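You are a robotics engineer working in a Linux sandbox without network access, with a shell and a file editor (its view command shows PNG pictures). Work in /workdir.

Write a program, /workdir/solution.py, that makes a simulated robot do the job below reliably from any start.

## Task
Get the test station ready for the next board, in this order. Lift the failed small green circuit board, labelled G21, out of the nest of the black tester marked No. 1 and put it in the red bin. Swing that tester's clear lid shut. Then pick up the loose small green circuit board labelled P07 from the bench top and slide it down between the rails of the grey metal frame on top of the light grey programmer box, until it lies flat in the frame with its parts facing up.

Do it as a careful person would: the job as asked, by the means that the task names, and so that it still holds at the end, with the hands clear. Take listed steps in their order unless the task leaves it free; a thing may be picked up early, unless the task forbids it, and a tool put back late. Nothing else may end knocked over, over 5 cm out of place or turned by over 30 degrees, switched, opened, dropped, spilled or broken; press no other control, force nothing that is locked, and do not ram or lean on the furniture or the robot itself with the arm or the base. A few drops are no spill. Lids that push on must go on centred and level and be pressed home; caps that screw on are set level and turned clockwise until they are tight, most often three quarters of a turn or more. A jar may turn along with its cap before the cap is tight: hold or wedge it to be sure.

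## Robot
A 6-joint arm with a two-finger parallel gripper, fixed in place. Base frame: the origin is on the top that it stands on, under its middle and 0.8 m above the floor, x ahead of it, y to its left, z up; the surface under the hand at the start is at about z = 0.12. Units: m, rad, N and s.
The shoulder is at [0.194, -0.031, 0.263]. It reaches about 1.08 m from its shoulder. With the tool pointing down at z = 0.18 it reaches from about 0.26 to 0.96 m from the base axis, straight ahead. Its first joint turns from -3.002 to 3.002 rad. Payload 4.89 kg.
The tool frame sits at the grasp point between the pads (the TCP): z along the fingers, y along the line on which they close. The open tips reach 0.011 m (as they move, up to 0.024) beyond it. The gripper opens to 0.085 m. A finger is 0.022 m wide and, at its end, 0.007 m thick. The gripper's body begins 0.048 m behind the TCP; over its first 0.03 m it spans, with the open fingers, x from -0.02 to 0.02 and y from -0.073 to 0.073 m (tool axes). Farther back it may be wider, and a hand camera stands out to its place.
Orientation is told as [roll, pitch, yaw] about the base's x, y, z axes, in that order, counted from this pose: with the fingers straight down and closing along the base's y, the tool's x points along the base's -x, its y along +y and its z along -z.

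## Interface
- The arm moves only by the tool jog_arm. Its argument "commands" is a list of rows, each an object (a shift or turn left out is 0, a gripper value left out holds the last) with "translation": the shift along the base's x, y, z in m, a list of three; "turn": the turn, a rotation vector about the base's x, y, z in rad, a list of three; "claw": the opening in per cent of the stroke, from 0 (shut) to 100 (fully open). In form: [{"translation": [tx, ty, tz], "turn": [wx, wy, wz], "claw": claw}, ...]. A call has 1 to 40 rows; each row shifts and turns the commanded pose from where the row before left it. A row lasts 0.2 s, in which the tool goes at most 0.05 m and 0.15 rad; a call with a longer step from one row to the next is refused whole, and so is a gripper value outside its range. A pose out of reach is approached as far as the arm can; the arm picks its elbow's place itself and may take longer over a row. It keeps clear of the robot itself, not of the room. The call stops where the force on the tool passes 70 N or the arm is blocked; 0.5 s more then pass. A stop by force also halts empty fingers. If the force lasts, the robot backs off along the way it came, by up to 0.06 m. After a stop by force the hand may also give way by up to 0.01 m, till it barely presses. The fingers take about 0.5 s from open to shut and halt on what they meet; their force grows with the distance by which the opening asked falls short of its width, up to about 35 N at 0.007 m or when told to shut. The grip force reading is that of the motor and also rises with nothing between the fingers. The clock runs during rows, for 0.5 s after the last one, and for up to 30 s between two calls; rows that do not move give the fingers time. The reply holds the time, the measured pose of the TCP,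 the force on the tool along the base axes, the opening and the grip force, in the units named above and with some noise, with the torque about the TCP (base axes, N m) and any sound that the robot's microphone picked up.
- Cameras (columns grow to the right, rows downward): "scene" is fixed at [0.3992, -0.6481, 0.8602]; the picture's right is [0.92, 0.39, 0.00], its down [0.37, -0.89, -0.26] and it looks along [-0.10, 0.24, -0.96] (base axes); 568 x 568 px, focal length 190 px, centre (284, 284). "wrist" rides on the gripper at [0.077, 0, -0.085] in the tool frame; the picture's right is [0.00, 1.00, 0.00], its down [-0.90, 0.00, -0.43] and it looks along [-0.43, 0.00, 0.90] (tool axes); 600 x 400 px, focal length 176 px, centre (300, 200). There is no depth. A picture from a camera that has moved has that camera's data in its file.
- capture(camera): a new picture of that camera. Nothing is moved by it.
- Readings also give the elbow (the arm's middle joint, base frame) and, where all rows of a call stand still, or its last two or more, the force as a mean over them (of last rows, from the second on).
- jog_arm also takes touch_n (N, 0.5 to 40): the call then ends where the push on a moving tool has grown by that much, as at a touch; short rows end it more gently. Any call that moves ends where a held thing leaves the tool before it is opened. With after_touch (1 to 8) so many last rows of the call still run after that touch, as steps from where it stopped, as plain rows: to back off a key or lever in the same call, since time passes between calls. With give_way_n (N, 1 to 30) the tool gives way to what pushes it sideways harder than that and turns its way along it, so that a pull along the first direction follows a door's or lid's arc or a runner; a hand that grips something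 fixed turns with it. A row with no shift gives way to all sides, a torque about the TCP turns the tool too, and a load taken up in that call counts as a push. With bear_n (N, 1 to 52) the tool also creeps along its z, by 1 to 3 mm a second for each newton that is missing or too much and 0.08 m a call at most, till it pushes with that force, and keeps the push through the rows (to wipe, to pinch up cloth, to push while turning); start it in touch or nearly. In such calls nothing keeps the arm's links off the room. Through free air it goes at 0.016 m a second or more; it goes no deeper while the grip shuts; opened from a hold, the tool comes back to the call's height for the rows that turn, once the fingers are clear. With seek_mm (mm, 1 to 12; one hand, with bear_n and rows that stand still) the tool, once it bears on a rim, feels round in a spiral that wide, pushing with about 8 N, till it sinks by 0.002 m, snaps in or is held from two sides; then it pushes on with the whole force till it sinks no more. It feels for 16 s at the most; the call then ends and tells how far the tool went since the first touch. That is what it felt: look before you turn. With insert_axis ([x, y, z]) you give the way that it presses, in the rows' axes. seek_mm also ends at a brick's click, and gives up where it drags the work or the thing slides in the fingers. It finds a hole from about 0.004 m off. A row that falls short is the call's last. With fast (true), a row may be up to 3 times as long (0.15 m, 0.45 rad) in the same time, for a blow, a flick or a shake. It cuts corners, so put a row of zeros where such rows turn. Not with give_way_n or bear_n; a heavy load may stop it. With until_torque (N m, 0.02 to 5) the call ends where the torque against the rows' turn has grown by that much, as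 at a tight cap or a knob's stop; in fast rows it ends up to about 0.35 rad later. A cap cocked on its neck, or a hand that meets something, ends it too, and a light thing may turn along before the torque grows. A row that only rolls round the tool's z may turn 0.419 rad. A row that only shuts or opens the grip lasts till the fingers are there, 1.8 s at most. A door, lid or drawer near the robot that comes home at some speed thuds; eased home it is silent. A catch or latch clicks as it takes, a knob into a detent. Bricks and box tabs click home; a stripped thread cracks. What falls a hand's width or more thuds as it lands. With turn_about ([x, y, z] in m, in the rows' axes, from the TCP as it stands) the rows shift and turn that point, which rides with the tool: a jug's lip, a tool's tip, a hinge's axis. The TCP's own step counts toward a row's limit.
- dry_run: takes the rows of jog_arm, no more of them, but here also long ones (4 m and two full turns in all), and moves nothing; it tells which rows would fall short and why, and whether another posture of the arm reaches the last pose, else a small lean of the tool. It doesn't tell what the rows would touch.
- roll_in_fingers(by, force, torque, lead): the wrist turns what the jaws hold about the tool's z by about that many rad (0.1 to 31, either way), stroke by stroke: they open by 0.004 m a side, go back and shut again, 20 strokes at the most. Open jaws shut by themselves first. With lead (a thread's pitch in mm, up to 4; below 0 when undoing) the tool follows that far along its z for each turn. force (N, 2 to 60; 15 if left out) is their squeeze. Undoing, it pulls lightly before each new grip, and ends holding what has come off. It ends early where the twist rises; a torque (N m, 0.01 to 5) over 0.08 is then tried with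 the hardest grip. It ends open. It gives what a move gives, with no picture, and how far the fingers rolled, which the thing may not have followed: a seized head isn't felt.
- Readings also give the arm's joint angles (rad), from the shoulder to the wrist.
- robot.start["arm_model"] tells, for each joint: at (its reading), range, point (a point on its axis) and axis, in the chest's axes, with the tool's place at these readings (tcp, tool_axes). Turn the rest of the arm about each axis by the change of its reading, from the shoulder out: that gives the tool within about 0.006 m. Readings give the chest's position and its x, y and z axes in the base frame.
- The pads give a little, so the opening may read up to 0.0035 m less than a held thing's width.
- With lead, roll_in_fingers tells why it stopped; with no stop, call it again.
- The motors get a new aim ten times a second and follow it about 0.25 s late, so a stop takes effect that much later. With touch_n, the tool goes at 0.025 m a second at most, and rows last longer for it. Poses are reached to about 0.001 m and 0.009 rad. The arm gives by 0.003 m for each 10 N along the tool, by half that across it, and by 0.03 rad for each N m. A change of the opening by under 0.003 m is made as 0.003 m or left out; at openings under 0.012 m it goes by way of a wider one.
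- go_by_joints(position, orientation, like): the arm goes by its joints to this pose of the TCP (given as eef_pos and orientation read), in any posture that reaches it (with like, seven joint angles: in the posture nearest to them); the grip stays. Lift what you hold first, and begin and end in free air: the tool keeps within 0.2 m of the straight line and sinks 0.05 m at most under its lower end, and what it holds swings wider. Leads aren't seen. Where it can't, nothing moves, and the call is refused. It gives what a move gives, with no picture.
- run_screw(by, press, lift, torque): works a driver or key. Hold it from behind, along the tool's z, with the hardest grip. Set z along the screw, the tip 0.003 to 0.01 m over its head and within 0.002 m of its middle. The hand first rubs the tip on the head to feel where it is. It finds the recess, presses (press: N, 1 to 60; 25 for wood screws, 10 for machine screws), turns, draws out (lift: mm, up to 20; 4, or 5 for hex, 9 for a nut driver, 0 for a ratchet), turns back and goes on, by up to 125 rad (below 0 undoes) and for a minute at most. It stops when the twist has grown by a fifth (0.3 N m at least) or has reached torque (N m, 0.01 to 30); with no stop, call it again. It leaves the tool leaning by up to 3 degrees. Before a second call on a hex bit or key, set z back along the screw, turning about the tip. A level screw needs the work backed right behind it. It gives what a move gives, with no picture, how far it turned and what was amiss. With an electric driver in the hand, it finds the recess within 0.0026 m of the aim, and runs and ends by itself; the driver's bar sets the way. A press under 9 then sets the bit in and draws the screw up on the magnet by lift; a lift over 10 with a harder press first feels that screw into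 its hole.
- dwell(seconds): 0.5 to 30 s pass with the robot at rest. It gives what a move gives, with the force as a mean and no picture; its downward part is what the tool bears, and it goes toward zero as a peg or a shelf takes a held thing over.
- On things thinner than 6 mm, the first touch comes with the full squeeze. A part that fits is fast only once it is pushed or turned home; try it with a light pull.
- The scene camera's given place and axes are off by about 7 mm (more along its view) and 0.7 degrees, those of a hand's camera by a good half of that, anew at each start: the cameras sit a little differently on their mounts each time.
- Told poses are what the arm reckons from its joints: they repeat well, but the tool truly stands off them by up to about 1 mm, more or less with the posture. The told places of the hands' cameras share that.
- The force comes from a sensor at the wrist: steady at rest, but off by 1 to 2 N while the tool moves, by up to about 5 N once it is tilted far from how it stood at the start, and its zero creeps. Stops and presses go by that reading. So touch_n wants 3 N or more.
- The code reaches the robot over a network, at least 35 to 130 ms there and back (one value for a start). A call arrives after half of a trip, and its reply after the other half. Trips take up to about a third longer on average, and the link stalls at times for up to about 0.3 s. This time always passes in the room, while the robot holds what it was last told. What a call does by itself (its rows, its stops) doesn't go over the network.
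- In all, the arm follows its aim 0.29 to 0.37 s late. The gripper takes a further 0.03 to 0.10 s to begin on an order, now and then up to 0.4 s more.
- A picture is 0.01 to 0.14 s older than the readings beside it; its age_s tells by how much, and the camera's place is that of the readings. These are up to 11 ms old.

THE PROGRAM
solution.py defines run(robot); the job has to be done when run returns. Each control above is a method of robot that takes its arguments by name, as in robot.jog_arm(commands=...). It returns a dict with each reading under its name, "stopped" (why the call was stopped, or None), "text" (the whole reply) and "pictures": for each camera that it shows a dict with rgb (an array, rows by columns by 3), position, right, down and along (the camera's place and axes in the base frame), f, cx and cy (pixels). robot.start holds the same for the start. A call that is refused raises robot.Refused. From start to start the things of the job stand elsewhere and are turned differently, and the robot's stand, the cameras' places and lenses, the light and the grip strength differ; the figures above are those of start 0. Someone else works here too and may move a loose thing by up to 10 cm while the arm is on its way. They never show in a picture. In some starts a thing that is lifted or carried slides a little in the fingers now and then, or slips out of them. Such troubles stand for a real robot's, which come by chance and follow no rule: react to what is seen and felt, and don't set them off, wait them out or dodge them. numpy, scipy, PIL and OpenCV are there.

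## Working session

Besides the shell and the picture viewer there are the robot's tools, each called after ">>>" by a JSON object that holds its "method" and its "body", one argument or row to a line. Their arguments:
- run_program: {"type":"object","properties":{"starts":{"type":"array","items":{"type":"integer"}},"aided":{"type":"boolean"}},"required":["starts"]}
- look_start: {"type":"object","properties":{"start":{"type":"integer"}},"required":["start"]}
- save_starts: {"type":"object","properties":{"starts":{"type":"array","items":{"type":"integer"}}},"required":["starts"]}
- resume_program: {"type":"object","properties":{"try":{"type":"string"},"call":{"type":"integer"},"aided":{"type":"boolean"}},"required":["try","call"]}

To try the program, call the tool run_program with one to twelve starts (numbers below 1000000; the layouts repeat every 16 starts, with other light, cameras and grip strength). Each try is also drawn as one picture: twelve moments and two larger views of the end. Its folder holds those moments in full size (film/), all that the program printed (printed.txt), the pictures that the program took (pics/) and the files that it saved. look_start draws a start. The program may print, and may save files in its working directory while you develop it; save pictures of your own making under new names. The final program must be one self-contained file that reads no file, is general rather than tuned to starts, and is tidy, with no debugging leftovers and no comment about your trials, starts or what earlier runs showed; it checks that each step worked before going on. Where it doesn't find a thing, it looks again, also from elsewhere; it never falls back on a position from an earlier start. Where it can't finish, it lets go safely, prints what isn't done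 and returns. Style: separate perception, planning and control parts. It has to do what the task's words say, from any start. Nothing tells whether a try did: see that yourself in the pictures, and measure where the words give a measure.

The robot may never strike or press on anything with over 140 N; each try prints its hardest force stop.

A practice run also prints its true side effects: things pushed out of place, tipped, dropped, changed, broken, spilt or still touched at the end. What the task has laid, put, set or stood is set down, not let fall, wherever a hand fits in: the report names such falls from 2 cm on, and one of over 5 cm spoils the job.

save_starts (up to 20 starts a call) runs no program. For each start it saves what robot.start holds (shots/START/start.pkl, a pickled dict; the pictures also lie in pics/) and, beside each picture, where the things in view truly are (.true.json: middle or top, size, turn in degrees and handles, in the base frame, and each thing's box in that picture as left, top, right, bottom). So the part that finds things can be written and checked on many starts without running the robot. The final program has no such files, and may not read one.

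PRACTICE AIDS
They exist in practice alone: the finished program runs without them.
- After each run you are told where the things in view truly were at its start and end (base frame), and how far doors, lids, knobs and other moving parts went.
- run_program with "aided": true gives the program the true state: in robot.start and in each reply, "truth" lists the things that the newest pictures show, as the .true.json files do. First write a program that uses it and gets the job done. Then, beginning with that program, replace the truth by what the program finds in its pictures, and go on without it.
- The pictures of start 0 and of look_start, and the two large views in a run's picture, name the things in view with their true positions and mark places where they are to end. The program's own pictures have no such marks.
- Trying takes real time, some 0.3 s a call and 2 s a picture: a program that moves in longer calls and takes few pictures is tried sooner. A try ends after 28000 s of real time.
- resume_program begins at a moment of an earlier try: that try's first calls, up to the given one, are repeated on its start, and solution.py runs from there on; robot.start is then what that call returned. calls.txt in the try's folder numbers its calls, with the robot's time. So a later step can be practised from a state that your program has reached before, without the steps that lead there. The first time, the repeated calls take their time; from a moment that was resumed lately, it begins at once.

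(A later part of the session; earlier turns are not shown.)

```bash
cd /workdir; cat src/3_*.py
```

```text
# ---------------------------------------------------------------------------------------------------------------------
# Perception
# ---------------------------------------------------------------------------------------------------------------------

ON_A_TOP = np.array([0.02, 0.02, 1e-5, 1e-5, 1e-5, 0.2])      # how far a pose may be from its guess
NEARLY_LEVEL = np.array([0.02, 0.02, 0.02, 0.015, 0.015, 0.2])
IN_THE_FINGERS = np.array([0.0003, 0.01, 0.005, 0.15, 0.005, 0.003])
ANY_WAY = np.array([0.02, 0.02, 0.02, 0.3, 0.3, 0.3])
MOUNT_PLAY = np.array([0.004, 0.004, 0.007, 0.008, 0.008, 0.008])
MARK_NOISE = 0.3    # px
HAND_FROM_ROW = 218  # the fingers hide the wrist picture below this row


def told_mount(picture, tool):
    """The wrist camera's pose in the tool's axes, as the robot tells it."""
    axes = np.column_stack([picture["right"], picture["down"], picture["along"]])
    return tool.inverse() @ Pose(picture["position"], Rotation.from_matrix(axes).as_matrix())


class View:
    """A wrist picture, taken at a pose of the tool."""

    def __init__(self, picture, tool, mount):
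        self.rgb = np.asarray(picture["rgb"], np.float32)
        self.red = self.rgb[..., 0].copy()
        f, cx, cy = picture["f"], picture["cx"] - 0.5, picture["cy"] - 0.5
        self.lens = np.array([[f, 0, cx], [0, f, cy], [0, 0, 1]])
        self.tool, self.camera = tool, tool @ mount

    @cached_property
    def tones(self):
        """Red, green and blue as multiples of those of the hand, whose plain black is that of a board's back."""
        hand = np.median(self.rgb[-60:, self.rgb.shape[1] // 2 + np.arange(-40, 40)], axis=(0, 1))
        return cv2.split((cv2.GaussianBlur(self.rgb, (0, 0), 0.8) + 8) / (hand + 8))

    @cached_property
    def off_black(self):
        """How unlike that black each pixel is: bluish as the testers are, reddish, lighter or darker."""
        red, green, blue = self.tones
        unlike = [(cv2.GaussianBlur(np.log(blue / green), (0, 0), 1) - 0.01) / 0.06, (np.log(red / green) - 0.04) / 0.1,
                  red - 2.2, (1 - green) / 0.25]
        return 255 * np.minimum(np.maximum(unlike, 0).sum(axis=0), 1)

    @cached_property
    def off_green(self):
        red, green, blue = self.tones
        return np.float32(255) * (green < 1.04 * np.maximum(red, blue))

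    def project(self, points, camera=None):
        rays = (camera or self.camera).local(points) @ self.lens.T
        return rays[..., :2] / np.maximum(rays[..., 2:], 0.01)

    def on_plane(self, pixel, z):
        ray = self.camera.R @ np.linalg.solve(self.lens, [*pixel, 1])
        return self.camera.p + ray * (z - self.camera.p[2]) / ray[2]

    def shows(self, point):
        u, v = self.project(point)
        return 5 < u < self.rgb.shape[1] - 5 and 5 < v < 0.75 * self.rgb.shape[0]

    def pixel_size(self, point):
        return max(self.camera.local(point)[2], 0.05) / self.lens[0, 0]

    def rectify(self, plane, xs, ys, layer="rgb"):
        """The picture on the grid xs by ys (evenly spaced) of a pose's x-y plane."""
        seen = self.camera.inverse() @ plane
        grid = np.column_stack([seen.R[:, 0] * (xs[1] - xs[0]), seen.R[:, 1] * (ys[1] - ys[0]),
                                seen.apply((xs[0], ys[0], 0))])
        return cv2.warpPerspective(getattr(self, layer), self.lens @ grid, (len(xs), len(ys)), borderValue=GREY,
                                   flags=cv2.INTER_LINEAR | cv2.WARP_INVERSE_MAP)


def centred_grid(size, step, extra=0):
    half = int(size / step / 2) + extra
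    return np.arange(-half, half + 1) * step


class Patch:
    """A part of a drawing, painted as sharp as a camera with the given pixel size would show it."""

    def __init__(self, drawing, x, y, z, width, length, step, pixel):
        self.middle, self.size, self.step = np.array([x, y, z]) * MM, (width * MM, length * MM), step
        xs, ys = (centred_grid(size, step) / MM for size in self.size)
        self.layer = drawing.layer
        self.picture = drawing.paint(*np.meshgrid(x + xs, y + ys), 0.7 * pixel / MM)

    def likeness(self, view, pose, radius):
        """How well the patch matches, for each shift within a radius of where the pose puts it."""
        extra = int(radius / self.step) + 1
        xs, ys = (centred_grid(size, self.step, extra) for size in self.size)
        seen = view.rectify(pose @ Pose(self.middle), xs, ys, self.layer)
        return cv2.matchTemplate(seen, self.picture, cv2.TM_CCOEFF_NORMED)


def peak(likeness, step):
    """The top of a map of likeness and the shift to it from the map's middle; 0 if it lies on the rim."""
    row, column = np.unravel_index(likeness.argmax(), likeness.shape)
    middle = len(likeness) // 2
    if not (0 < row < 2 * middle and 0 < column < 2 * middle):
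        return 0.0, np.zeros(3)
    across, along = likeness[row, column - 1:column + 2], likeness[row - 1:row + 2, column]
    fine = [(a - c) / min(2 * (a - 2 * b + c), -1e-9) for a, b, c in (across, along)]
    return float(likeness[row, column]), np.array([column + fine[0] - middle, row + fine[1] - middle, 0]) * step


def best_match(view, patches, guesses, radius):
    """The likeness and the pose, within a radius of one of the guesses, at which the patches together match best."""
    found = []
    for guess in guesses:
        likeness, shift = peak(np.mean([patch.likeness(view, guess, radius) for patch in patches], axis=0),
                               patches[0].step)
        found.append((likeness, guess @ Pose(shift)))
    return max(found, key=lambda item: item[0])


def turned(pose, span, step):
    return [pose @ level(0, 0, 0, yaw) for yaw in centred_grid(2.001 * span, step)]


def search(view, drawing, guess, radius, span=np.pi, step=6 * DEG):
    """The likeness and pose of a drawing's best match in the plane of the guess, within a radius and a span of yaw."""
    x0, x1, y0, y1 = drawing.extent
    pixel = view.pixel_size(guess.apply((0, 0, drawing.height * MM)))
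    whole = Patch(drawing, (x0 + x1) / 2, (y0 + y1) / 2, drawing.height, x1 - x0, y1 - y0, pixel, 1.5 * pixel)
    return best_match(view, [whole], turned(guess, span, step), radius)


@dataclass
class Sighting:
    """A thing's pose, with the marks (own axes) that were found and their pixels."""
    pose: Pose
    view: View
    points: np.ndarray
    pixels: np.ndarray

    def misses(self, pose, camera=None):
        return (self.view.project(pose.apply(self.points), camera) - self.pixels) / MARK_NOISE


def robust_fit(misses, spread):
    """The step that best explains the misses, each of its parts being about as large as its spread at most."""
    fit = least_squares(lambda x: np.concatenate([misses(x * spread).ravel(), 0.3 * x]), np.zeros(len(spread)),
                        loss="cauchy", f_scale=1.5)
    return fit.x * spread


def sight(view, drawing, pose, spread, radii=(0.005, 0.002), least=5):
    """Refine a pose on the drawing's marks; None if too few of them agree."""
    guess = pose
    for radius in radii:
        points, pixels = [], []
        for mark in drawing.marks:
            place = pose.apply(np.array(mark[:3]) * MM)
            if view.shows(place):
                pixel = view.pixel_size(place)
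                patch = Patch(drawing, *mark, pixel / 3, pixel)
                likeness, shift = peak(patch.likeness(view, pose, radius), patch.step)
                if likeness > 0.45:
                    points.append(patch.middle)
                    pixels.append(view.project(place + pose.R @ shift))
        if len(points) < least:
            return None
        seen = Sighting(pose, view, np.array(points), np.array(pixels))
        pose = guess.nudged(robust_fit(lambda step: seen.misses(guess.nudged(step)), spread))
    agree = np.linalg.norm(seen.misses(pose), axis=1) < 3
    return Sighting(pose, view, seen.points[agree], seen.pixels[agree]) if agree.sum() >= least else None


def sight_programmer(view, guess):
    """Sight the programmer through a camera that is not yet calibrated, and so may be off in height."""
    pixel = view.pixel_size(guess.apply(SEAT.p))
    screws = [Patch(PROGRAMMER, *mark, pixel, 1.5 * pixel) for mark in PROGRAMMER.marks]
    guesses = [pose.raised(height) for pose in turned(guess, 6 * DEG, 2 * DEG) for height in centred_grid(0.05, 0.006)]
    _, pose = best_match(view, screws, guesses, 0.03)
    return sight(view, PROGRAMMER, pose, NEARLY_LEVEL, least=9)


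def calibrate(sightings, mount, guess):
    """The camera's true mount and the pose of a standing thing, from sightings of it at different tool poses."""
    def misses(step):
        return np.concatenate([s.misses(guess.nudged(step[6:]), s.view.camera.nudged(step[:6])) for s in sightings])

    step = robust_fit(misses, np.concatenate([MOUNT_PLAY, ON_A_TOP]))
    if np.median(abs(misses(step))) > 1.5:
        raise Trouble("the views of the programmer do not agree")
    return mount.nudged(step[:6]), guess.nudged(step[6:])


def plan_view(view, layer, height_at, xs, ys):
    """The picture as if taken from straight above, given the heights of the tops."""
    points = np.dstack(np.meshgrid(xs, ys))
    pixels = view.project(np.dstack([points, height_at(points) + 0.005])).astype(np.float32)
    return cv2.remap(getattr(view, layer), pixels, None, cv2.INTER_LINEAR, borderValue=GREY)


def spot(view, drawing, height_at, least):
    """Rough poses at which a small thing may lie on the tops below the camera, the likeliest first."""
    step = 3 * MM
    xs, ys = view.camera.p[:2, None] + centred_grid(0.66, step / 2)
    plan = cv2.pyrDown(plan_view(view, drawing.layer, height_at, xs, ys))
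    x0, x1, y0, y1 = drawing.extent
    grid = centred_grid(np.hypot(x1 - x0, y1 - y0), step / MM)
    yaws, maps = np.arange(0, 360, 9) * DEG, []
    for yaw in yaws:
        x, y = np.moveaxis(np.dstack(np.meshgrid(grid, grid)) @ turn("z", yaw)[:2, :2], 2, 0)
        inside = ((x0 < x) & (x < x1) & (y0 < y) & (y < y1)).astype(np.uint8)
        maps.append(cv2.matchTemplate(plan, drawing.paint(x, y, step / MM), cv2.TM_CCOEFF_NORMED, mask=inside))
    maps = np.nan_to_num(maps, posinf=0)
    best = maps.max(axis=0)
    peaks = np.argwhere((best > least) & (best == cv2.dilate(best, np.ones((15, 15)))))
    poses = []
    for row, column in sorted(peaks, key=lambda cell: -best[tuple(cell)])[:6]:
        x, y = xs[2 * column + len(grid) - 1], ys[2 * row + len(grid) - 1]
        poses.append(level(x, y, height_at((x, y)), yaws[maps[:, row, column].argmax()]))
    return poses


def spot_boards(view, height_at):
    yield from (Board(pose) for pose in spot(view, BOARD, height_at, 0.4))
    yield from (Board(pose, False) for pose in spot(view, BACK_ON_LIGHT, height_at, 0.75))
    yield from (Board(pose, False) for pose in spot(view, BACK_ON_BLACK, height_at, 0.6) if pose.p[2] > 0.1)


def sight_back(view, guess, settled):
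    """The face-down board near a guess, or None. On black ground its green edges have to show."""
    def fit(drawing):
        _, rough = search(view, drawing, guess.pose, 0.025, step=9 * DEG)
        return search(view, drawing, settled(guess.at(rough)).pose, 0.025, span=12 * DEG, step=2 * DEG)

    likeness, pose = fit(BACK_ON_LIGHT)
    if likeness > 0.82:
        return guess.at(pose)
    likeness, pose = fit(BACK_ON_BLACK)
    back, xs, ys = pose.raised(BACK_ON_BLACK.height * MM), centred_grid(0.066, MM), centred_grid(0.094, MM)
    green, black = (np.mean(view.rectify(back, xs, ys, layer) < 128) for layer in ("off_green", "off_black"))
    return guess.at(pose) if likeness > 0.74 and 0.015 < green < 0.35 and black > 0.45 else None


def sight_board(view, guess, settled):
    """The board that lies near a guess, or None. Settled tells how a board would come to rest at a place.

    Only from close by, and with its parts up, can it be seen whether a board lies otherwise."""
    def match(pose):
        return search(view, BOARD, pose, 0.025, span=15 * DEG, step=3 * DEG)

    if not guess.face_up:
        return sight_back(view, guess, settled)
    as_guessed = match(guess.pose)
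    at_rest = match(settled(guess.at(as_guessed[1])).pose)
    likeness, pose = max(as_guessed, at_rest, key=lambda item: item[0])
    if likeness < 0.35:
        return None
    resting = sight(view, BOARD, at_rest[1], ON_A_TOP)
    free = sight(view, BOARD, pose, ANY_WAY, radii=(0.007, 0.004, 0.002))
    close = view.camera.local(pose.p)[2] < 0.2
    otherwise = free and (not resting or (close and not free.pose.near(resting.pose, 0.002, 4 * DEG)))
    seen = free if otherwise else resting
    return Board(seen.pose) if seen and search(view, BOARD, seen.pose, 0.002, span=0)[0] > 0.42 else None


def sight_held_board(view, guess):
    """The pose of the board in the fingers, where it may have slid or swung from the guess; None if it is not seen."""
    swings = [guess @ Pose(R=turn("x", angle * DEG)) for angle in (0, -12, 12, -24, 24, -36, 36)]
    found = sorted((search(view, BOARD, pose, 0.025, span=0) for pose in swings), key=lambda item: -item[0])
    for _, pose in found[:3]:
        pose = pose.shifted(-pose.R[:, 0] * guess.local(pose.p)[0])
        seen = sight(view, BOARD, pose, IN_THE_FINGERS, radii=(0.006, 0.004, 0.002))
        if seen:
            return seen.pose
    return None


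def read_label(view, board, names):
    """The one of the names that a board's label looks most like."""
    x, y, z, width, length = np.array(BOARD_LABEL) * MM
    step = 0.2 * MM
    seen = view.rectify(board @ Pose((x, y, z)), centred_grid(width, step, 4), -centred_grid(length, step, 4))
    blur = 0.6 * view.pixel_size(board.p) / step

    def likeness(name):
        ink = cv2.putText(np.zeros((120, 260), np.uint8), name, (10, 100), cv2.FONT_HERSHEY_SIMPLEX, 3.5, 255, 14)
        left, top, w, h = cv2.boundingRect(ink)
        ink = cv2.resize(ink[top:top + h, left:left + w], (int(width / step), int(length / step)))
        ink = cv2.GaussianBlur(ink.astype(np.float32), (0, 0), blur, borderType=cv2.BORDER_CONSTANT)
        return cv2.matchTemplate(seen.mean(axis=2), -ink, cv2.TM_CCOEFF_NORMED).max()

    return max(names, key=likeness)


def bin_faces():
    w, n, h = BIN_HALF_WIDTH, BIN_HALF_LENGTH, BIN_HEIGHT
    foot = np.array([(-w, -n, 0), (w, -n, 0), (w, n, 0), (-w, n, 0)]) * (0.94, 0.97, 1)
    rim = np.array([(-w, -n, h), (w, -n, h), (w, n, h), (-w, n, h)])
    front = foot[:2] + (rim[:2] - foot[:2]) * BIN_FRONT / h
    return np.array([foot, [foot[0], foot[1], front[1], front[0]],
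                     *[[foot[i], foot[j], rim[j], rim[i]] for i, j in ((1, 2), (2, 3), (3, 0))]])


def find_bin(view, rows=HAND_FROM_ROW, known=None):
    """The pose at which the bin's outline best covers the largest red patch above a row of the picture.

    A known pose is kept unless another one fits clearly better. None if there is neither."""
    red, green, blue = cv2.split(view.rgb[:rows])
    mask = ((red > 1.3 * np.maximum(green, blue) + 12) & (green < 1.25 * blue + 10)).astype(np.uint8)
    contours, _ = cv2.findContours(cv2.morphologyEx(mask, cv2.MORPH_OPEN, np.ones((3, 3))), cv2.RETR_EXTERNAL,
                                   cv2.CHAIN_APPROX_NONE)
    patch = max(contours, key=cv2.contourArea, default=None)
    if patch is None or cv2.contourArea(patch) < 1500:
        return known
    mask = cv2.drawContours(np.zeros_like(mask), [patch], 0, 255, cv2.FILLED)
    faces = bin_faces()

    def mismatch(x):
        drawn = np.zeros_like(mask)
        for face in view.project(level(x[0], x[1], 0, x[2]).apply(faces)):
            cv2.fillConvexPoly(drawn, np.round(16 * face).astype(np.int32), 255, cv2.LINE_8, 4)
        return cv2.countNonZero(drawn ^ mask) / cv2.countNonZero(mask)

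    def improve(x, size):
        simplex = np.vstack([x, x + np.diag([size, size, 10 * size])])
        return minimize(mismatch, x, method="Nelder-Mead", options=dict(initial_simplex=simplex, xatol=size / 20))

    middle = view.on_plane(np.argwhere(mask).mean(axis=0)[::-1], 0.7 * BIN_HEIGHT)
    fits = [improve(np.array([middle[0], middle[1], yaw]), 0.03) for yaw in np.arange(8) * np.pi / 4]
    best = improve(min(fits, key=lambda fit: fit.fun).x, 0.004)
    if best.fun > 0.12 or (known and mismatch([*known.p[:2], known.yaw]) < best.fun + 0.06):
        return known
    return level(best.x[0], best.x[1], 0, best.x[2])
```

```bash
cd /workdir; cat src/4_*.py src/5_*.py
```

```text
# ---------------------------------------------------------------------------------------------------------------------
# Planning
# ---------------------------------------------------------------------------------------------------------------------

WORKING_RADIUS = 0.6
OPEN_FOR_BOARD = BOARD_WIDTH + 0.011
SHUT_ON_BOARD = BOARD_WIDTH - 0.007
FINGERTIPS_WAY = np.array([*product((-11, -5, 0, 5, 11), (-42, -35, -29, 29, 35, 42), (0,))]) * MM     # as they shut


@dataclass
class Scene:
    """What is known of the bench."""
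    programmer: Pose = None
    tester: Pose = None
    bin: Pose = None
    lid_shut: bool = False

    def groups(self, with_lid):
        lid = [] if not with_lid else SHUT_LID_BOXES if self.lid_shut else OPEN_LID_BOXES
        groups = [(self.programmer, PROGRAMMER_BOXES), (self.bin, BIN_BOXES), (self.tester, TESTER_BOXES + lid)]
        return [(pose, boxes) for pose, boxes in groups if pose]

    def distances(self, points):
        """From each point to the nearest box; 0 inside one."""
        squares = np.full(len(points), 1.0)
        for pose, boxes in self.groups(with_lid=True):
            x, y, z = pose.local(points).T
            for x0, x1, y0, y1, top in boxes:
                squares = np.minimum(squares, (x - np.clip(x, x0, x1)) ** 2 + (y - np.clip(y, y0, y1)) ** 2
                                     + np.maximum(z - top, 0) ** 2)
        return np.sqrt(squares)

    def height_at(self, points):
        """The height of the top under each point; only its x and y count."""
        points = np.asarray(points)[..., :2]
        heights = np.zeros(points.shape[:-1])
        for pose, boxes in self.groups(with_lid=False):
            x, y = np.moveaxis((points - pose.p[:2]) @ pose.R[:2, :2], -1, 0)
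            for x0, x1, y0, y1, top in boxes:
                heights = np.maximum(heights, top * ((x0 <= x) & (x <= x1) & (y0 <= y) & (y <= y1)))
        return heights

    def settled(self, board):
        """The board at the same place and yaw, as low as it can lie on what is under it."""
        flat = level(*board.pose.p[:2], 0, board.pose.yaw)
        points = board.at(flat).underside()
        heights = self.height_at(points)
        bears = heights < self.height_at(flat.p) + 0.025
        x, y, _ = flat.local(points[bears]).T
        z, slope_x, slope_y = linprog([1, 0, 0], A_ub=-np.column_stack([np.ones_like(x), x, y]), b_ub=-heights[bears],
                                      bounds=[(0, None), (-0.5, 0.5), (-0.5, 0.5)]).x
        return board.at(flat @ Pose((0, 0, z), turn("xy", np.arctan([slope_y, -slope_x]))))

    def clearance(self, tool, body):
        """The least distance of the wrist and of the body's points (tool axes) from the things on the bench."""
        return min(self.distances(tool.apply(body)).min(), self.distances(wrist_joints(tool)).min() - WRIST_RADIUS)

    def lowest_clear(self, tool, body, margin):
        """The pose of the tool, raised till the body keeps a margin from the things on the bench."""
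        while self.clearance(tool, body) < margin:
            tool = tool.raised(0.005)
        return tool

    def in_bin(self, point):
        local = self.bin.local(point)
        return abs(local[0]) < BIN_HALF_WIDTH and abs(local[1]) < BIN_HALF_LENGTH and local[2] < BIN_FRONT


def polar(point):
    x, y = point[:2] - BASE_AXIS
    return np.array([np.hypot(x, y), np.arctan2(y, x)])


def from_polar(radius, bearing, z=0.0):
    return np.array([*(BASE_AXIS + radius * np.array([np.cos(bearing), np.sin(bearing)])), z])


def wrist_joints(tool):
    """The middles of the three wrist joints at a pose of the tool."""
    centre = tool.apply((0, 0, -WRIST_BEHIND_TCP))
    radius, bearing = polar(centre)
    sideways = turn("z", bearing - np.arcsin(min(WRIST_LINKS[1] / radius, 1)))[:, 1]
    inward = np.cross(sideways, tool.R[:, 2])
    second = centre + WRIST_LINKS[0] * inward / np.linalg.norm(inward)
    return np.array([centre, second, second - WRIST_LINKS[1] * sideways])


def crowding(tool):
    """How far the wrist comes too near to the robot's stand."""
    return max(0.0, 0.30 - polar(tool.apply((0, 0, -WRIST_BEHIND_TCP)))[0])


def body_points(opening, held=None):
    points = hand_points(round(opening, 3))
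    return np.vstack([points, held.apply(BOARD_CORNERS)]) if held else points


def sweep(start, goal, yaw_turn):
    """Poses on a curve round the base from start to goal, on which the tool turns about the vertical by yaw_turn."""
    rest = Rotation.from_matrix((turn("z", yaw_turn) @ start.R).T @ goal.R).as_rotvec()
    length = np.linalg.norm(goal.p[:2] - start.p[:2])
    count = int(np.clip(max(length / 0.04, (abs(yaw_turn) + np.linalg.norm(rest)) / 0.14) + 1, 1, 30))
    poses = []
    for t in np.linspace(0, 1, count + 1):
        axes = turn("z", t * yaw_turn) @ start.R @ Rotation.from_rotvec(t * rest).as_matrix()
        poses.append(Pose(from_polar(*(1 - t) * polar(start.p) + t * polar(goal.p)), axes))
    return poses


def plan_routes(scene, start, goal, body):
    """Ways to a goal: straight up, across as low as is clear, straight down. The shorter turn of the wrist first."""
    short = wrap(goal.yaw - start.yaw)
    for yaw_turn in (short, short - np.copysign(2 * np.pi, short)):
        across = sweep(start, goal, yaw_turn)
        margin = np.clip(min(scene.clearance(start, body), scene.clearance(goal, body)), 0.012, 0.02) - 0.001
        height = max(start.p[2], goal.p[2])
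        for pose in across:
            height = scene.lowest_clear(pose.at_height(height), body, margin).p[2]
        for extra in (0, 0.15):
            yield [pose.at_height(height + extra) for pose in across] + [goal]


def plan_draw_in(start):
    """Ways to draw in a stretched arm: at once, or after a swing round the base that takes it past its own stand."""
    radius, bearing = polar(start.p)
    for swing in (0, 0.15, 0.3, 0.45, 0.6, -0.15, -0.3):
        places = [*((radius, bearing + part) for part in np.linspace(0, swing, 9)), (WORKING_RADIUS, bearing + swing)]
        yield [Pose(from_polar(*place, start.p[2]), start.R) for place in places]


def viewpoint(target, height, yaw=0.0):
    """The tool pose that puts the camera above a target."""
    tool = tool_pose((target[0], target[1], height), yaw)
    return tool.shifted(-tool.R[:, 0] * (CAMERA_IN_TOOL[0] - 0.1 * (height - target[2])))


def roomy_first(scene, body, rated, place):
    """Of the (cost, hold) pairs, the holds at which the body is clear of other things: the roomy and cheap ones first."""
    tight = []
    for _, hold in sorted(rated, key=lambda item: item[0]):
        room = min(scene.clearance(tool, body) for tool in place(hold))
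        if room > 0.011:
            yield hold
        elif room > 0.004:
            tight.append(hold)
    yield from tight


def plan_grasps(scene, board, best_lean=0.0):
    """Grasps by the long edges, as poses of the tool in a board's axes, the best first.

    The shut fingertips are level with the board's underside, and have to get about that far down beside it."""
    pose, rated = board.pose, []
    across = np.arcsin(pose.R[2, 0])
    rolls = np.linspace(0, across, 3) if abs(across) > 3 * DEG else [0]
    for side, lean, along, roll in product((0, np.pi), np.arange(-36, 37, 6) * DEG, np.arange(-34, 3, 6) * MM, rolls):
        low = BOARD_WIDTH / 2 * abs(np.sin(roll))
        tips = Pose((0, along, FINGER_HALF_WIDTH * abs(np.sin(lean)) - low), turn("y", roll))
        tips = tips @ tool_pose((0, 0, 0), np.pi / 2 + side, lean)
        points = (pose @ tips).apply(FINGERTIPS_WAY)
        short = np.max(scene.height_at(points) - points[:, 2])
        if short < BOARD_THICKNESS / 2:
            grasp = tips @ Pose((0, 0, -tip_reach(BOARD_WIDTH)))
            rated.append((abs(lean - best_lean) / (12 * DEG) + 0.2 * side + 50 * abs(along + 0.016) + 5 * abs(roll)
                          + 1500 * max(short, -0.002) + 100 * crowding(pose @ grasp), grasp))
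    return roomy_first(scene, body_points(OPEN_FOR_BOARD), rated, lambda grasp: [(pose @ grasp).raised(0.015)])


def plan_lift(scene, tool, held):
    """Tool poses that lift a board straight up, or else first draw it out from under what is over it."""
    def room(poses):
        return min(scene.clearance(pose, held.apply(BOARD_CORNERS)) for pose in poses[1:])

    straight = [tool.raised(height) for height in (0.005, 0.02, 0.025)]
    if room(straight) > 0:
        return straight[-1:]
    return max(([tool.shifted(turn("z", direction * DEG) @ (out, 0, up)) for out, up in ((0, 0.008), (0.025, 0.018), (0.025, 0.03))]
                for direction in range(0, 360, 45)), key=room)


def plan_slide_goals(scene, board):
    """Places to which a board can be slid, never against an edge or off a top, and be grasped; the nearest first."""
    step, start = 0.005, scene.settled(board)
    ends = {direction: start for direction in range(0, 360, 30)}
    for count in range(1, 25):
        for direction, before in list(ends.items()):
            pushed = before.at(before.pose.shifted(step * turn("z", direction * DEG)[:, 0]))
            points, after = pushed.underside(), scene.settled(pushed)
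            if np.max(scene.height_at(points) - points[:, 2]) > 0.003 or after.pose.p[2] < start.pose.p[2] - 0.025:
                del ends[direction]
                continue
            ends[direction] = after
            if count % 6 == 0 and after.pose.tilt < 8 * DEG and next(plan_grasps(scene, after), None):
                yield after.pose


def plan_touches(scene, pose, goal):
    """Poses (in a board's axes) of the shut fingers on it, clear of other things at both ends of a slide."""
    rated = []
    for x, yaw, lean in product((0, -0.016, 0.016), np.arange(0, 360, 45) * DEG, np.array([0, 12, 24]) * DEG):
        touch = pose.inverse() @ tool_pose(pose.apply((x, -0.01, 0.007)), yaw, lean) @ Pose((0, 0, -tip_reach(0)))
        rated.append((lean / (12 * DEG) + 50 * abs(x) + 100 * crowding(pose @ touch), touch))
    return roomy_first(scene, hand_points(0), rated,
                       lambda touch: [(pose @ touch).shifted(shift).raised(0.015) for shift in (0, goal.p - pose.p)])


def plan_topples(scene, held):
    """Tool poses at which a board held face down stands on end on the programmer, about to topple onto its back."""
    body, rated = body_points(OPEN_FOR_BOARD), []
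    for end, yaw in product((1, -1), np.arange(0, 360, 15) * DEG):
        landing = scene.programmer @ level(*FLAT_TOP, yaw)
        standing = Pose(R=turn("x", end * 105 * DEG - BACK_SLANT))
        corners = standing.apply(BOARD_CORNERS)
        foot = corners[corners[:, 2].argmin()] * (0, 1, 1)
        tool = landing @ standing.shifted((0, end * 0.042, 0) - foot) @ held.inverse()
        if scene.clearance(tool, body) > 0.004 and tool.R[2, 2] < -0.05:
            outward = tool.R[:2, 2] @ turn("z", polar(tool.p)[1])[:2, 0]
            rated.append((tool.R[2, 2] - outward, tool))
    return [tool for _, tool in sorted(rated, key=lambda item: item[0])]


def plan_bin_poses(scene, held):
    """Tool poses in the bin's axes at which the held board is down in the bin and the hand clear of it, best first."""
    body, board, rated = body_points(OPEN_FOR_BOARD, held), held.apply(BOARD_CORNERS), []
    for side, swing, lean, roll, gap in product((0, np.pi), np.array([0, -15, 15]) * DEG, np.arange(-12, 37, 4) * DEG,
                                                np.array([0, -8, 8]) * DEG, (0.001, 0.008, 0.02)):
        tool = tool_pose((0, 0, 0), side + swing, lean) @ Pose(R=turn("x", roll))
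        tool = tool.raised(BIN_FLOOR + gap - tool.apply(body)[:, 2].min())
        points = tool.apply(body)
        sunk = points[points[:, 2] < BIN_HEIGHT + 0.005, :2]
        low, high = -BIN_INSIDE - sunk.min(axis=0), BIN_INSIDE - sunk.max(axis=0)
        slack = min(high - low) / 2
        fall = tool.apply(board)[::2, 2].mean() - BIN_FLOOR
        if slack < 0.004 or fall > 0.04:
            continue
        margin = min(slack, 0.009)
        for x, y in product(*np.linspace(low + margin, high - margin, 3).T):
            pose = tool.shifted((x, y, 0))
            room = min(x - low[0], high[0] - x, y - low[1], high[1] - y, 0.02)
            cost = 60 * gap + 300 * max(0.0, fall - 0.016) - 50 * room + abs(roll) + 100 * crowding(scene.bin @ pose)
            rated.append((cost, pose))
    rated.sort(key=lambda item: item[0])
    return (pose for _, pose in rated if scene.clearance((scene.bin @ pose).raised(0.005), body) > 0.004)


def handle_pose(scene, lid_angle):
    """The tool round the lid's handle; it leans toward the robot, and with the lid while that is far open."""
    around = HANDLE_WHEN_SHUT - lid_angle
    bar = LID_HINGE + HANDLE_RADIUS * np.array([np.cos(around), 0, np.sin(around)])
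    with_lid = np.interp(lid_angle, (30 * DEG, LID_OPEN), (0, 30 * DEG))
    axes = turn("y", with_lid) @ tool_pose(bar, -np.pi / 2, -20 * DEG).R
    return scene.tester @ Pose(bar, axes) @ Pose((0, 0, -0.012))


# ---------------------------------------------------------------------------------------------------------------------
# Control
# ---------------------------------------------------------------------------------------------------------------------

FAST, GENTLE, CREEP = 0.048, 0.02, 0.003    # m a row
ROW_TURN, ROWS_IN_A_CALL = 0.145, 40
GIVE = 0.0003                               # m for each N along the tool


def rows_between(poses, step, step_turn=ROW_TURN):
    rows = []
    for before, after in zip(poses, poses[1:]):
        shift, rotation = before.way_to(after)
        count = int(np.ceil(max(np.linalg.norm(shift) / step, np.linalg.norm(rotation) / step_turn, 0.5)))
        rows += [dict(translation=(shift / count).tolist(), turn=(rotation / count).tolist()) for _ in range(count)]
    return rows


class Arm:
    """Moves the robot and keeps its latest readings."""

    def __init__(self, robot):
        self.robot = robot
        self.held = None    # the pose of the held board in the tool's axes
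        self.clicks = 0
        self.read(robot.start)

    def read(self, reply):
        self.pose = Pose(reply["eef_pos"], Rotation.from_euler("xyz", reply["orientation"]).as_matrix() @ TOOL_DOWN)
        self.opening, self.force = reply["opening"], np.array(reply["force"])
        self.clicks += any("heard" in line and "click" in line for line in reply["text"].splitlines())
        if self.held and not self.grips(BOARD_WIDTH):
            pose, self.held = self.pose @ self.held, None
            raise Slip(pose)
        return reply["stopped"]

    def grips(self, width):
        return abs(self.opening - width) < 0.004

    def picture(self):
        return self.robot.capture(camera="wrist")["pictures"]["wrist"]

    def reaches(self, poses):
        rows = rows_between([self.pose, *poses], 1.0, np.pi)
        try:
            return "every row is in reach" in self.robot.dry_run(commands=rows)["text"]
        except self.robot.Refused:
            return False

    def run_rows(self, rows, **options):
        for first in range(0, len(rows), ROWS_IN_A_CALL):
            stopped = self.read(self.robot.jog_arm(commands=rows[first:first + ROWS_IN_A_CALL], **options))
            if stopped:
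                return stopped
        return None

    def move(self, poses, step=FAST):
        """Go through free air along the poses."""
        stopped = self.run_rows(rows_between([self.pose, *poses], step))
        if stopped or not self.pose.near(poses[-1], 0.005, 2 * DEG):
            raise Trouble(f"the arm did not get through ({stopped or 'out of reach'})")

    def feel(self, pose, step=CREEP, force=3):
        """Go toward a pose till something is touched; returns how far short of the pose the tool stopped."""
        self.run_rows(rows_between([self.pose, pose], step), touch_n=force)
        return np.linalg.norm(pose.p - self.pose.p)

    def guide(self, poses, step=GENTLE):
        """Shift the arm's aim as the poses do, however far a load has pushed the tool off it."""
        stopped = self.run_rows(rows_between(poses, step))
        if stopped:
            raise Trouble(f"the arm was stopped ({stopped})")

    def drag(self, shift, force=5):
        """Shift the tool while it keeps pressing on what it touches."""
        self.run_rows(rows_between([self.pose, self.pose.shifted(shift)], CREEP), bear_n=force)

    def set_fingers(self, opening):
        self.run_rows([dict(claw=100 * opening / STROKE)])

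    def let_go(self, opening):
        self.held = None
        self.set_fingers(opening)
```

```bash
cd /workdir; cat src/6_*.py; cat dev/dbg.py
```

```text
# ---------------------------------------------------------------------------------------------------------------------
# The job
# ---------------------------------------------------------------------------------------------------------------------

FAILED, NEXT = "G21", "P07"
ATTEMPTS = 5
ROUNDS = 12     # of finding, fetching and putting, for each board
STATION_VIEWS = [(0.27, -0.50), (0.15, -0.50), (0.38, -0.35), (0.45, -0.10)]
BENCH_VIEWS = [(0.46, -0.04), (0.46, 0.14), (0.44, -0.22), (0.56, 0.0), (0.36, 0.0)]
BENCH_PLACES = [(0.42, -0.16), (0.42, 0.0), (0.42, 0.16), (0.56, -0.12), (0.56, 0.08), (0.28, 0.10), (0.28, -0.08)]
PROGRAMMER_PLACES = [(-0.06, 0.05, 0), (0.11, 0.22, 0), (-0.04, 0.26, 0), (0.17, 0.02, 0)]
TESTER_PLACES = [(0, 0, 0), (0, 0.13, 0), (-0.13, 0.08, 0)]
CALIBRATION_VIEWS = [((0.05, 0.09, 0.30), 0), ((0.01, 0, 0.26), 0), ((-0.06, 0.02, 0.28), -179), ((0, -0.02, 0.30), -90)]
TESTER_FROM_PROGRAMMER = level(-0.137, -0.266, 0)
CLEAR_OF_NEST = (0.01, 0.11, 0.17)     # where a board is lifted off the tester, in its axes


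class Job:
    def __init__(self, robot):
        self.arm = Arm(robot)
        self.scene = Scene()
        self.mount = told_mount(self.arm.picture(), self.arm.pose)
        self.boards = {}    # where each was last

    # Moving and looking

    def body(self):
        return body_points(max(self.arm.opening, OPEN_FOR_BOARD), self.arm.held)

    def route(self, goal, then=()):
        """A way to the goal that the arm can follow and go on from through further poses; None if there is none."""
        routes = plan_routes(self.scene, self.arm.pose, goal, self.body())
        return next((route for route in routes if self.arm.reaches([*route, *then])), None)

    def follow(self, route):
        self.arm.move(route, GENTLE * 2 if self.arm.held else FAST)

    def travel(self, goal):
        route = self.route(goal)
        if route:
            self.follow(route)
        return bool(route)

    def look(self):
        return View(self.arm.picture(), self.arm.pose, self.mount)

    def views_from(self, poses):
        return (self.look() for pose in poses if self.travel(pose))

    def views_of(self, target, rise, skip=0):
        """Pictures from above a target, with the tool turned as it is (unless that is skipped) and then other ways."""
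        yaws = self.arm.pose.yaw + np.array([0, -90, 90, 180][skip:]) * DEG
        poses = [viewpoint(target, max(target[2] + rise, 0.26), yaw) for yaw in yaws]
        return self.views_from(pose for pose in poses
                               if not crowding(pose) and self.scene.clearance(pose, self.body()) > 0.02)

    def back_off(self):
        """Get the hand up and away from whatever it is at."""
        arm = self.arm
        if not arm.held and arm.opening < OPEN_FOR_BOARD - 0.012:
            arm.guide([arm.pose, arm.pose.raised(0.004)])
            arm.set_fingers(arm.opening + 0.012)
        arm.guide([arm.pose, arm.pose.raised(0.05)])

    # Finding the things

    def survey(self):
        if polar(self.arm.pose.p)[0] > WORKING_RADIUS:
            for path in islice(filter(self.arm.reaches, plan_draw_in(self.arm.pose)), 1):
                self.arm.move(path)
        self.find_programmer()
        self.find_bin()
        self.find_tester()

    def find_programmer(self):
        """Find the programmer, and calibrate the wrist camera on its screws."""
        for view in self.views_from(tool_pose((x, y, 0.45)) for x, y in STATION_VIEWS):
            likeness, guess = search(view, PROGRAMMER, level(*view.camera.p[:2], 0), 0.25)
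            if likeness < 0.62:
                continue
            self.scene.programmer = guess
            poses = [guess @ tool_pose(place, yaw * DEG) for place, yaw in CALIBRATION_VIEWS]
            sightings = [seen for close in self.views_from(poses) if (seen := sight_programmer(close, guess))]
            if len(sightings) >= 3:
                self.mount, self.scene.programmer = calibrate(sightings, self.mount, guess)
                return
            self.scene.programmer = None
        raise Trouble("the programmer was not found")

    def find_tester(self):
        guess = self.scene.programmer @ TESTER_FROM_PROGRAMMER
        poses = [guess @ tool_pose((x, y, z), yaw * DEG)
                 for x, y, z, yaw in ((0, -0.02, 0.33, -90), (0.02, 0, 0.35, 0), (0, 0.02, 0.40, -90))]
        for view in self.views_from(poses):
            _, pose = search(view, TESTER, guess, 0.06, span=12 * DEG, step=2 * DEG)
            seen = sight(view, TESTER, pose, ON_A_TOP, least=4)
            if seen:
                self.scene.tester = seen.pose
                self.boards[FAILED] = Board(seen.pose @ NEST)
                return
        raise Trouble("tester No. 1 was not found")

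    def find_bin(self):
        for view in self.views_from(tool_pose((x, y, 0.40)) for x, y in BENCH_VIEWS):
            rough = find_bin(view)
            if rough:
                self.scene.bin = rough
                for close in self.views_of(rough.p, 0.34):
                    self.scene.bin = find_bin(close) or rough
                    break
                return
        raise Trouble("the red bin was not found")

    def note_bin(self, view, rows=HAND_FROM_ROW):
        """Check the bin's place in a picture; tells whether it has been moved."""
        known = self.scene.bin
        self.scene.bin = find_bin(view, rows, known)
        return not self.scene.bin.near(known, 0.008, 4 * DEG)

    def name_of(self, view, board):
        """Which board this is: by its label from close by, else by where the boards were last, if that tells."""
        if board.face_up and view.camera.local(board.pose.p)[2] < 0.19:
            return read_label(view, board.pose, (FAILED, NEXT))
        for name, known in self.boards.items():
            if known.face_up == board.face_up and known.pose.near(board.pose, 0.02, 20 * DEG):
                return name
        return read_label(view, board.pose, (FAILED, NEXT)) if board.face_up else None

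    def board_in(self, view, name):
        """The named board in a picture, or None."""
        known = [self.boards[name]] if name in self.boards and view.shows(self.boards[name].pose.p) else []
        for guess in chain(known, spot_boards(view, self.scene.height_at)):
            board = sight_board(view, guess, self.scene.settled)
            if board and self.name_of(view, board) in (name, None):
                return board
        return None

    def search_views(self, near):
        """Pictures from here, from all sides above a place, and then of the bench and station, working outward."""
        def on_top(place):
            return np.array([*place[:2], scene.height_at(place)])

        scene = self.scene
        yield self.look()
        yield from self.views_of(on_top(near), 0.10)
        places = [*BENCH_PLACES, *scene.programmer.apply(PROGRAMMER_PLACES), *scene.tester.apply(TESTER_PLACES)]
        places.sort(key=lambda place: np.linalg.norm(place[:2] - near[:2]))
        for rise, skip in ((0.10, 0), (0.20, 1), (0.10, 2)):
            for place in places:
                yield from islice(self.views_of(on_top(place), rise, skip), 1)

    def find_board(self, name):
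        near = self.boards[name].pose.p if name in self.boards else self.arm.pose.p
        for view in self.search_views(near):
            board = self.board_in(view, name)
            if board:
                self.boards[name] = board
                return board
        raise Lost(f"board {name} was not found")

    def note_held(self, name):
        """Measure how a board with its parts up sits in the fingers; returns the picture and whether that worked."""
        view = self.look()
        board = self.boards[name].face_up and sight_held_board(view, self.arm.pose @ self.arm.held)
        if board:
            self.arm.held = self.arm.pose.inverse() @ board
        return view, bool(board)

    # Handling boards

    def approach(self, name, holds, opening):
        """Go over a board for the first of the holds (the tool in its axes) that is in reach; None if none is."""
        pose = self.boards[name].pose
        for hold in islice(holds, 12):
            route = self.route((pose @ hold).raised(0.06),
                               then=[pose @ level(0, 0, 0, spare) @ hold for spare in (-5 * DEG, 5 * DEG)])
            if route:
                break
        else:
            return None
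        self.arm.set_fingers(opening)
        self.follow(route[:-1] if self.arm.pose.p[2] > route[-1].p[2] + 0.1 else route)
        if pose.p[2] < 0.05 and self.note_bin(self.look()):
            if self.scene.clearance((pose @ hold).raised(0.015), body_points(opening)) < 0.004:
                raise Trouble("the bin is in the way")
        return hold

    def come_down(self, name, hold, confirmed):
        """Come down to just over a hold, sighting the board on the way; tells whether it lies as was planned for.

        A board whose place is confirmed may be hidden from here."""
        planned = self.boards[name]
        for height in (0.06, 0.02):
            self.arm.move([(self.boards[name].pose @ hold).raised(height)], GENTLE)
            view = self.look()
            board = sight_board(view, self.boards[name], self.scene.settled)
            if not board and (confirmed or (not planned.face_up and height < 0.06)):
                continue
            if not board:
                raise Miss(f"board {name} is not where it was seen")
            found = self.name_of(view, board) or name
            del self.boards[name]
            self.boards[found] = board
            if found != name:
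                raise Trouble(f"this is board {found}")
            if not board.pose.near(planned.pose, 0.004, 4 * DEG):
                return False
        return True

    def pick(self, name, confirmed):
        """Take a board by its long edges and lift it clear; tells whether there was room for that."""
        arm = self.arm
        lean = -12 * DEG if name == FAILED else 0 if self.boards[name].face_up else -36 * DEG
        for _ in range(3):
            grasp = self.approach(name, plan_grasps(self.scene, self.boards[name], lean), OPEN_FOR_BOARD)
            if not grasp:
                return False
            if self.come_down(name, grasp, confirmed):
                break
        tool = self.boards[name].pose @ grasp
        closing = tip_reach(BOARD_WIDTH) - tip_reach(OPEN_FOR_BOARD)
        arm.move([tool.raised(0.02)], GENTLE)
        short = arm.feel(tool.raised(-closing - 0.003)) - 0.003
        arm.guide([arm.pose, arm.pose.raised(closing + 0.0004)])
        if short < BOARD_THICKNESS - 0.001:
            arm.set_fingers(SHUT_ON_BOARD)
        if not arm.grips(BOARD_WIDTH):
            raise Miss(f"the fingers did not get hold of board {name}")
        arm.held = arm.pose.inverse() @ self.boards[name].pose
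        arm.move(plan_lift(self.scene, arm.pose, arm.held), 2 * CREEP)
        self.note_held(name)
        return True

    def slide(self, name, goals):
        """Press the shut fingertips lightly on a board and slide it to the first of the goals that allows it."""
        arm, board = self.arm, self.boards[name]
        for goal in goals:
            touch = self.approach(name, plan_touches(self.scene, board.pose, goal), 0)
            if touch:
                break
        else:
            raise Trouble(f"there is no room to get at board {name}")
        arm.move([(board.pose @ touch).raised(0.02)], GENTLE)
        arm.feel((board.pose @ touch).raised(-0.01))
        arm.drag((goal.p - board.pose.p) * (1, 1, 0))
        arm.guide([arm.pose, arm.pose.raised(0.06)])
        self.boards[name] = board.at(goal)

    def set_down(self, name, tool, gap=0.015):
        """Lower the held board to a pose of the tool, or till it touches within a gap above that, and let go."""
        arm = self.arm
        if arm.feel(tool, 2 * CREEP, force=4) > gap:
            raise Trouble("something was touched on the way down")
        self.boards[name] = self.scene.settled(self.boards[name].at(arm.pose @ arm.held))
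        arm.let_go(OPEN_FOR_BOARD)

    def carry_over_programmer(self, axes):
        """Take the held board low over the programmer's flat top, so that it is never over the gaps beside it."""
        over = Pose(self.scene.programmer.apply(FLAT_TOP + (0.04, 0, 0)), axes)
        if not self.travel(self.scene.lowest_clear(over, self.body(), 0.025)):
            raise Trouble("there is no way over the programmer")

    def turn_low(self, axes):
        """Turn the tool where it is, as low as there is room for."""
        self.travel(self.scene.lowest_clear(Pose(self.arm.pose.p, axes), self.body(), 0.02))

    def put_in_bin(self):
        arm, scene = self.arm, self.scene
        if scene.tester.local(arm.pose.p)[1] < 0.2:
            self.travel(scene.lowest_clear(Pose(scene.tester.apply(CLEAR_OF_NEST), arm.pose.R), self.body(), 0.015))
            self.carry_over_programmer(arm.pose.R)
        for _ in range(ATTEMPTS):
            planned_for = arm.held
            for place in islice(plan_bin_poses(scene, arm.held), 25):
                tool = scene.bin @ place
                route = self.route(tool.raised(BIN_HEIGHT + 0.03), then=[tool])
                if route:
                    break
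            else:
                raise Trouble("the hand does not get into the bin")
            self.follow(route)
            view, _ = self.note_held(FAILED)
            board_from_row = view.project((arm.pose @ arm.held).apply(BOARD_CORNERS))[:, 1].min()
            bin_moved = self.note_bin(view, int(min(board_from_row - 4, HAND_FROM_ROW)))
            if not bin_moved and arm.held.near(planned_for, 0.004, 5 * DEG):
                break
        self.set_down(FAILED, tool)
        arm.move([arm.pose.raised(BIN_HEIGHT + 0.03)], GENTLE)
        self.note_bin(self.look())

    def turn_over(self):
        """Stand the face-down board on end on the programmer and let it topple onto its back, if the grasp allows."""
        arm = self.arm
        self.carry_over_programmer(arm.pose.R)
        for tool in plan_topples(self.scene, arm.held)[:12]:
            away = (tool @ Pose((0, 0, -0.07))).raised(0.02)
            route = self.route(tool.raised(0.03), then=[tool, away])
            if route:
                self.follow(route)
                self.set_down(NEXT, tool.raised(-0.015), gap=0.03)
                self.boards[NEXT] = Board(self.scene.programmer @ Pose(FLAT_TOP))
                arm.move([away], GENTLE)
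                return
        self.lay_on_programmer()

    def lay_on_programmer(self):
        """Lay the held board on the programmer's flat top, where there is room to take it anew."""
        arm = self.arm
        for yaw in (arm.pose @ arm.held).yaw + np.array([0, 90, -90, 180]) * DEG:
            tool = self.scene.programmer @ level(*FLAT_TOP, yaw) @ arm.held.inverse()
            if self.travel(tool.raised(0.03)):
                self.set_down(NEXT, tool.raised(-0.005))
                arm.move([arm.pose.raised(0.06)], GENTLE)
                return
        raise Trouble("there is no way to lay the board down")

    def put_in_frame(self):
        arm, scene = self.arm, self.scene

        def over_seat(height):
            """The tool with the board level over the frame and the fingertips at a height over the rails."""
            tool = scene.programmer @ SEAT @ arm.held.inverse()
            return tool.raised(RAIL_TOP + height - tool.apply(hand_points(BOARD_WIDTH))[:, 2].min())

        if not self.boards[NEXT].face_up:
            return self.turn_over()
        if arm.pose.p[2] < RAIL_TOP:
            self.turn_low(over_seat(0).R)
            self.carry_over_programmer(over_seat(0).R)
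        if not self.travel(over_seat(0.025)):
            raise Trouble("there is no way to the frame")
        for _ in range(ATTEMPTS):
            self.note_held(NEXT)
            arm.move([over_seat(0.006)], 2 * CREEP)
            short = arm.feel(over_seat(-0.002))
            _, seen = self.note_held(NEXT)
            off = (scene.programmer @ SEAT).inverse() @ arm.pose @ arm.held
            lined_up = np.hypot(*off.p[:2]) < 0.0008 and abs(off.yaw) < 0.7 * DEG and off.tilt < 4 * DEG
            if seen and lined_up and short < 0.005:
                break
            arm.move([arm.pose.raised(0.008)], 2 * CREEP)
        else:
            return self.lay_on_programmer()
        self.boards[NEXT] = Board(scene.programmer @ SEAT)
        arm.let_go(BOARD_WIDTH + 0.007)
        arm.move([arm.pose.raised(0.05)], GENTLE)

    def fetch(self, name, misses):
        """Take a board, or else slide it into the frame on whose rails it lies, or to where it can be taken."""
        board, seat = self.boards[name], self.scene.programmer @ SEAT
        if name == NEXT and board.face_up and board.pose.near(seat, 0.02, 12 * DEG):
            self.slide(name, [seat])
        elif misses > 1 or not self.pick(name, confirmed=misses > 0):
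            self.slide(name, islice(plan_slide_goals(self.scene, board), 5))

    def deliver(self, name, put, arrived):
        """Fetch a board and put it away, until it is seen to have arrived."""
        misses = 0
        for _ in range(ROUNDS):
            try:
                if not self.arm.held:
                    if arrived(self.find_board(name)):
                        return
                    self.fetch(name, misses)
                    misses = 0
                if self.arm.held:
                    put()
            except Lost:
                raise
            except Trouble as trouble:
                print(f"{name}: {trouble}")
                misses = (misses + isinstance(trouble, Miss)) % 3
                if isinstance(trouble, Slip):
                    self.boards[name] = self.scene.settled(self.boards[name].at(trouble.pose))
                self.back_off()
        raise Trouble(f"board {name} could not be put away")

    # The three steps

    def reject_failed_board(self):
        self.deliver(FAILED, self.put_in_bin, lambda board: self.scene.in_bin(board.pose.p))

    def take_handle(self, lid_angle):
        arm, tool = self.arm, handle_pose(self.scene, lid_angle)
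        before = tool @ Pose((0, 0, -0.08))
        arm.set_fingers(0.024)
        if not self.travel(before):
            raise Trouble("the lid's handle is out of reach")
        if arm.feel(tool, 2 * CREEP, force=5) < 0.004:
            arm.set_fingers(0)
            if arm.grips(HANDLE_THICKNESS):
                return True
        self.leave_handle()
        return False

    def leave_handle(self):
        self.arm.set_fingers(0.026)
        self.arm.move([self.arm.pose @ Pose((0, 0, -0.08))], GENTLE)

    def swing_and_latch(self, lid_angle):
        """Lead the lid down by its handle and press it home; tells whether the catch has taken."""
        arm, scene = self.arm, self.scene
        arm.guide([handle_pose(scene, angle) for angle in np.linspace(lid_angle, 3 * DEG, 32)])
        clicks = arm.clicks
        for angle in np.arange(3, -7, -0.75) * DEG:
            arm.guide([handle_pose(scene, angle), handle_pose(scene, angle - 0.75 * DEG)])
            if arm.clicks > clicks or arm.force[2] > 48:
                break
        home = arm.pose.p[2] < handle_pose(scene, 0.7 * DEG).p[2]
        arm.guide([arm.pose, arm.pose.raised(0.8 * GIVE * max(arm.force[2], 0))])
        return arm.clicks > clicks or home

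    def shut_lid(self):
        for lid_angle in (LID_OPEN, LID_OPEN, 3 * DEG, LID_OPEN, 3 * DEG):
            if self.take_handle(lid_angle):
                try:
                    self.scene.lid_shut = self.swing_and_latch(lid_angle)
                except Trouble as trouble:
                    print(f"lid: {trouble}")
                self.leave_handle()
                if self.scene.lid_shut:
                    return
        raise Trouble("the lid did not latch")

    def seated(self, board):
        off = (self.scene.programmer @ SEAT).inverse() @ board.pose
        return (board.face_up and abs(off.p[:2]).max() < 0.003 and abs(off.p[2]) < 0.002
                and abs(off.yaw) < 4 * DEG and off.tilt < 4 * DEG)

    def load_programmer(self):
        self.travel(tool_pose((*BENCH_VIEWS[2], 0.32)))
        self.deliver(NEXT, self.put_in_frame, self.seated)

    def finish(self):
        """Set down whatever is still held and take the hand clear."""
        arm = self.arm
        if arm.held:
            board = arm.pose @ arm.held
            arm.feel(arm.pose.raised(self.scene.height_at(board.p) - board.p[2] - 0.003), 2 * CREEP)
            arm.let_go(OPEN_FOR_BOARD)
        arm.move([arm.pose.at_height(max(arm.pose.p[2], 0.38))])


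def run(robot):
    job = Job(robot)
    to_do = [(job.survey, "find the station"), (job.reject_failed_board, f"put board {FAILED} in the red bin"),
             (job.shut_lid, "shut the tester's lid"), (job.load_programmer, f"put board {NEXT} in the programmer")]
    try:
        while to_do:
            to_do[0][0]()
            to_do.pop(0)
        print("The job is done.")
    except (Trouble, robot.Refused) as trouble:
        print(f"Stopped: {trouble}. Not done: {'; '.join(words for _, words in to_do)}.")
    try:
        job.finish()
    except (Trouble, robot.Refused) as trouble:
        print(f"The hand could not be taken clear: {trouble}.")


# ==== development wrapper ====
import functools as _ft, time as _time, sys as _sys
_LOG = []; _PICS = {}; _JOB = []
import pickle as _pk
def _sp(v):
    if isinstance(v, Pose): return '<%.4f %.4f %.4f yaw %.1f tilt %.1f>' % (*v.p, v.yaw / DEG, v.tilt / DEG)
    if isinstance(v, Sighting): return 'S%d%s' % (len(v.points), _sp(v.pose))
    if isinstance(v, View): return 'view'
    if isinstance(v, Board): return ('F' if v.face_up else 'B') + _sp(v.pose)
    if isinstance(v, np.ndarray): return np.array2string(v, precision=4, suppress_small=True) if v.size < 10 else 'arr'
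    if isinstance(v, (float, np.floating)): return '%.4f' % v
    if isinstance(v, (list, tuple)): return '[' + ', '.join(_sp(x) for x in v[-2:]) + ']' + (str(len(v)) if len(v) > 2 else '')
    return str(v)[:40] if not callable(v) and not isinstance(v, (Job, Arm, Scene, Drawing)) else '.'
def _trace(owner, name):
    f = owner[name] if isinstance(owner, dict) else getattr(owner, name)
    @_ft.wraps(f)
    def g(*a, **k):
        try: r = f(*a, **k)
        except Trouble as e:
            _LOG.append(f'{name} RAISED {e}'); raise
        _LOG.append(f'{name}({", ".join(_sp(x) for x in a if _sp(x) not in (".", "view"))}) -> {_sp(r)}'); return r
    if isinstance(owner, dict): owner[name] = g
    else: setattr(owner, name, g)
for _n in ('calibrate', 'sight_programmer', 'sight_board', 'sight_held_board', 'find_bin', 'read_label'): _trace(globals(), _n)
for _n in ('find_tester', 'pick', 'put_in_bin', 'put_in_frame', 'take_handle', 'swing_and_latch', 'seated', 'find_board', 'slide', 'turn_over'): _trace(Job, _n)
_trace(Arm, 'feel')
class _Spy:
    def __init__(s, r): s._r = r; s.start = r.start; s.Refused = r.Refused; s.n = 0; s.pics = 0; s.last = r.start
    def __getattr__(s, name):
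        f = getattr(s._r, name)
        def g(**k):
            rep = f(**k); s.n += 1
            if name == 'capture': _PICS[s.n] = dict(rep['pictures'][k['camera']], eef=s.last['eef_pos'], ori=s.last['orientation'], truth=rep.get('truth'))
            if 'eef_pos' in rep: s.last = rep
            if name == 'dry_run':
                if 'would fall short' in rep['text']: _LOG.append(f'  #{s.n} dry n={len(k["commands"])} ' + rep['text'].replace('\n', ' ')[:110])
            elif name == 'capture':
                s.pics += 1
                _LOG.append(f'  #{s.n} pic ' + ' '.join('%s %s %s %s' % (t['name'][:1], t['centre'], t.get('yaw'), t.get('tilt') or '') for t in rep.get('truth') or [] if t['name'] in ('circuit board', 'reject bin') and t['centre'][2] < 0.41))
            else:
                _LOG.append(f'  #{s.n} t={rep["time"]:.1f} n={len(k.get("commands", []))} {rep["eef_pos"]} {[round(x / DEG) for x in rep["orientation"]]} F{rep["force"]} op {rep["opening"]} ' + (rep['stopped'] or '')[:150] + ' '.join(l for l in rep['text'].split('\n') if 'heard' in l))
            return rep
        return g
_init = Job.__init__
def _keep(s, r): _JOB.append(s); _init(s, r)
Job.__init__ = _keep
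_run, _print = run, print
def print(*a):
    _LOG.append('PRINT ' + ' '.join(map(str, a))); _print(*a)
def run(robot):
    try: _run(_Spy(robot))
    finally:
        open('log.txt', 'w').write('\n'.join(_LOG) + '\n')
        if not _JOB: return
        j = _JOB[0]; pr = lambda P: P and (P.p, P.R)
        for p in _PICS.values(): p.pop('rgb')
        _pk.dump(dict(pics=_PICS, mount=pr(j.mount), programmer=pr(j.scene.programmer), tester=pr(j.scene.tester), bin=pr(j.scene.bin)), open('data.pkl', 'wb'))
```

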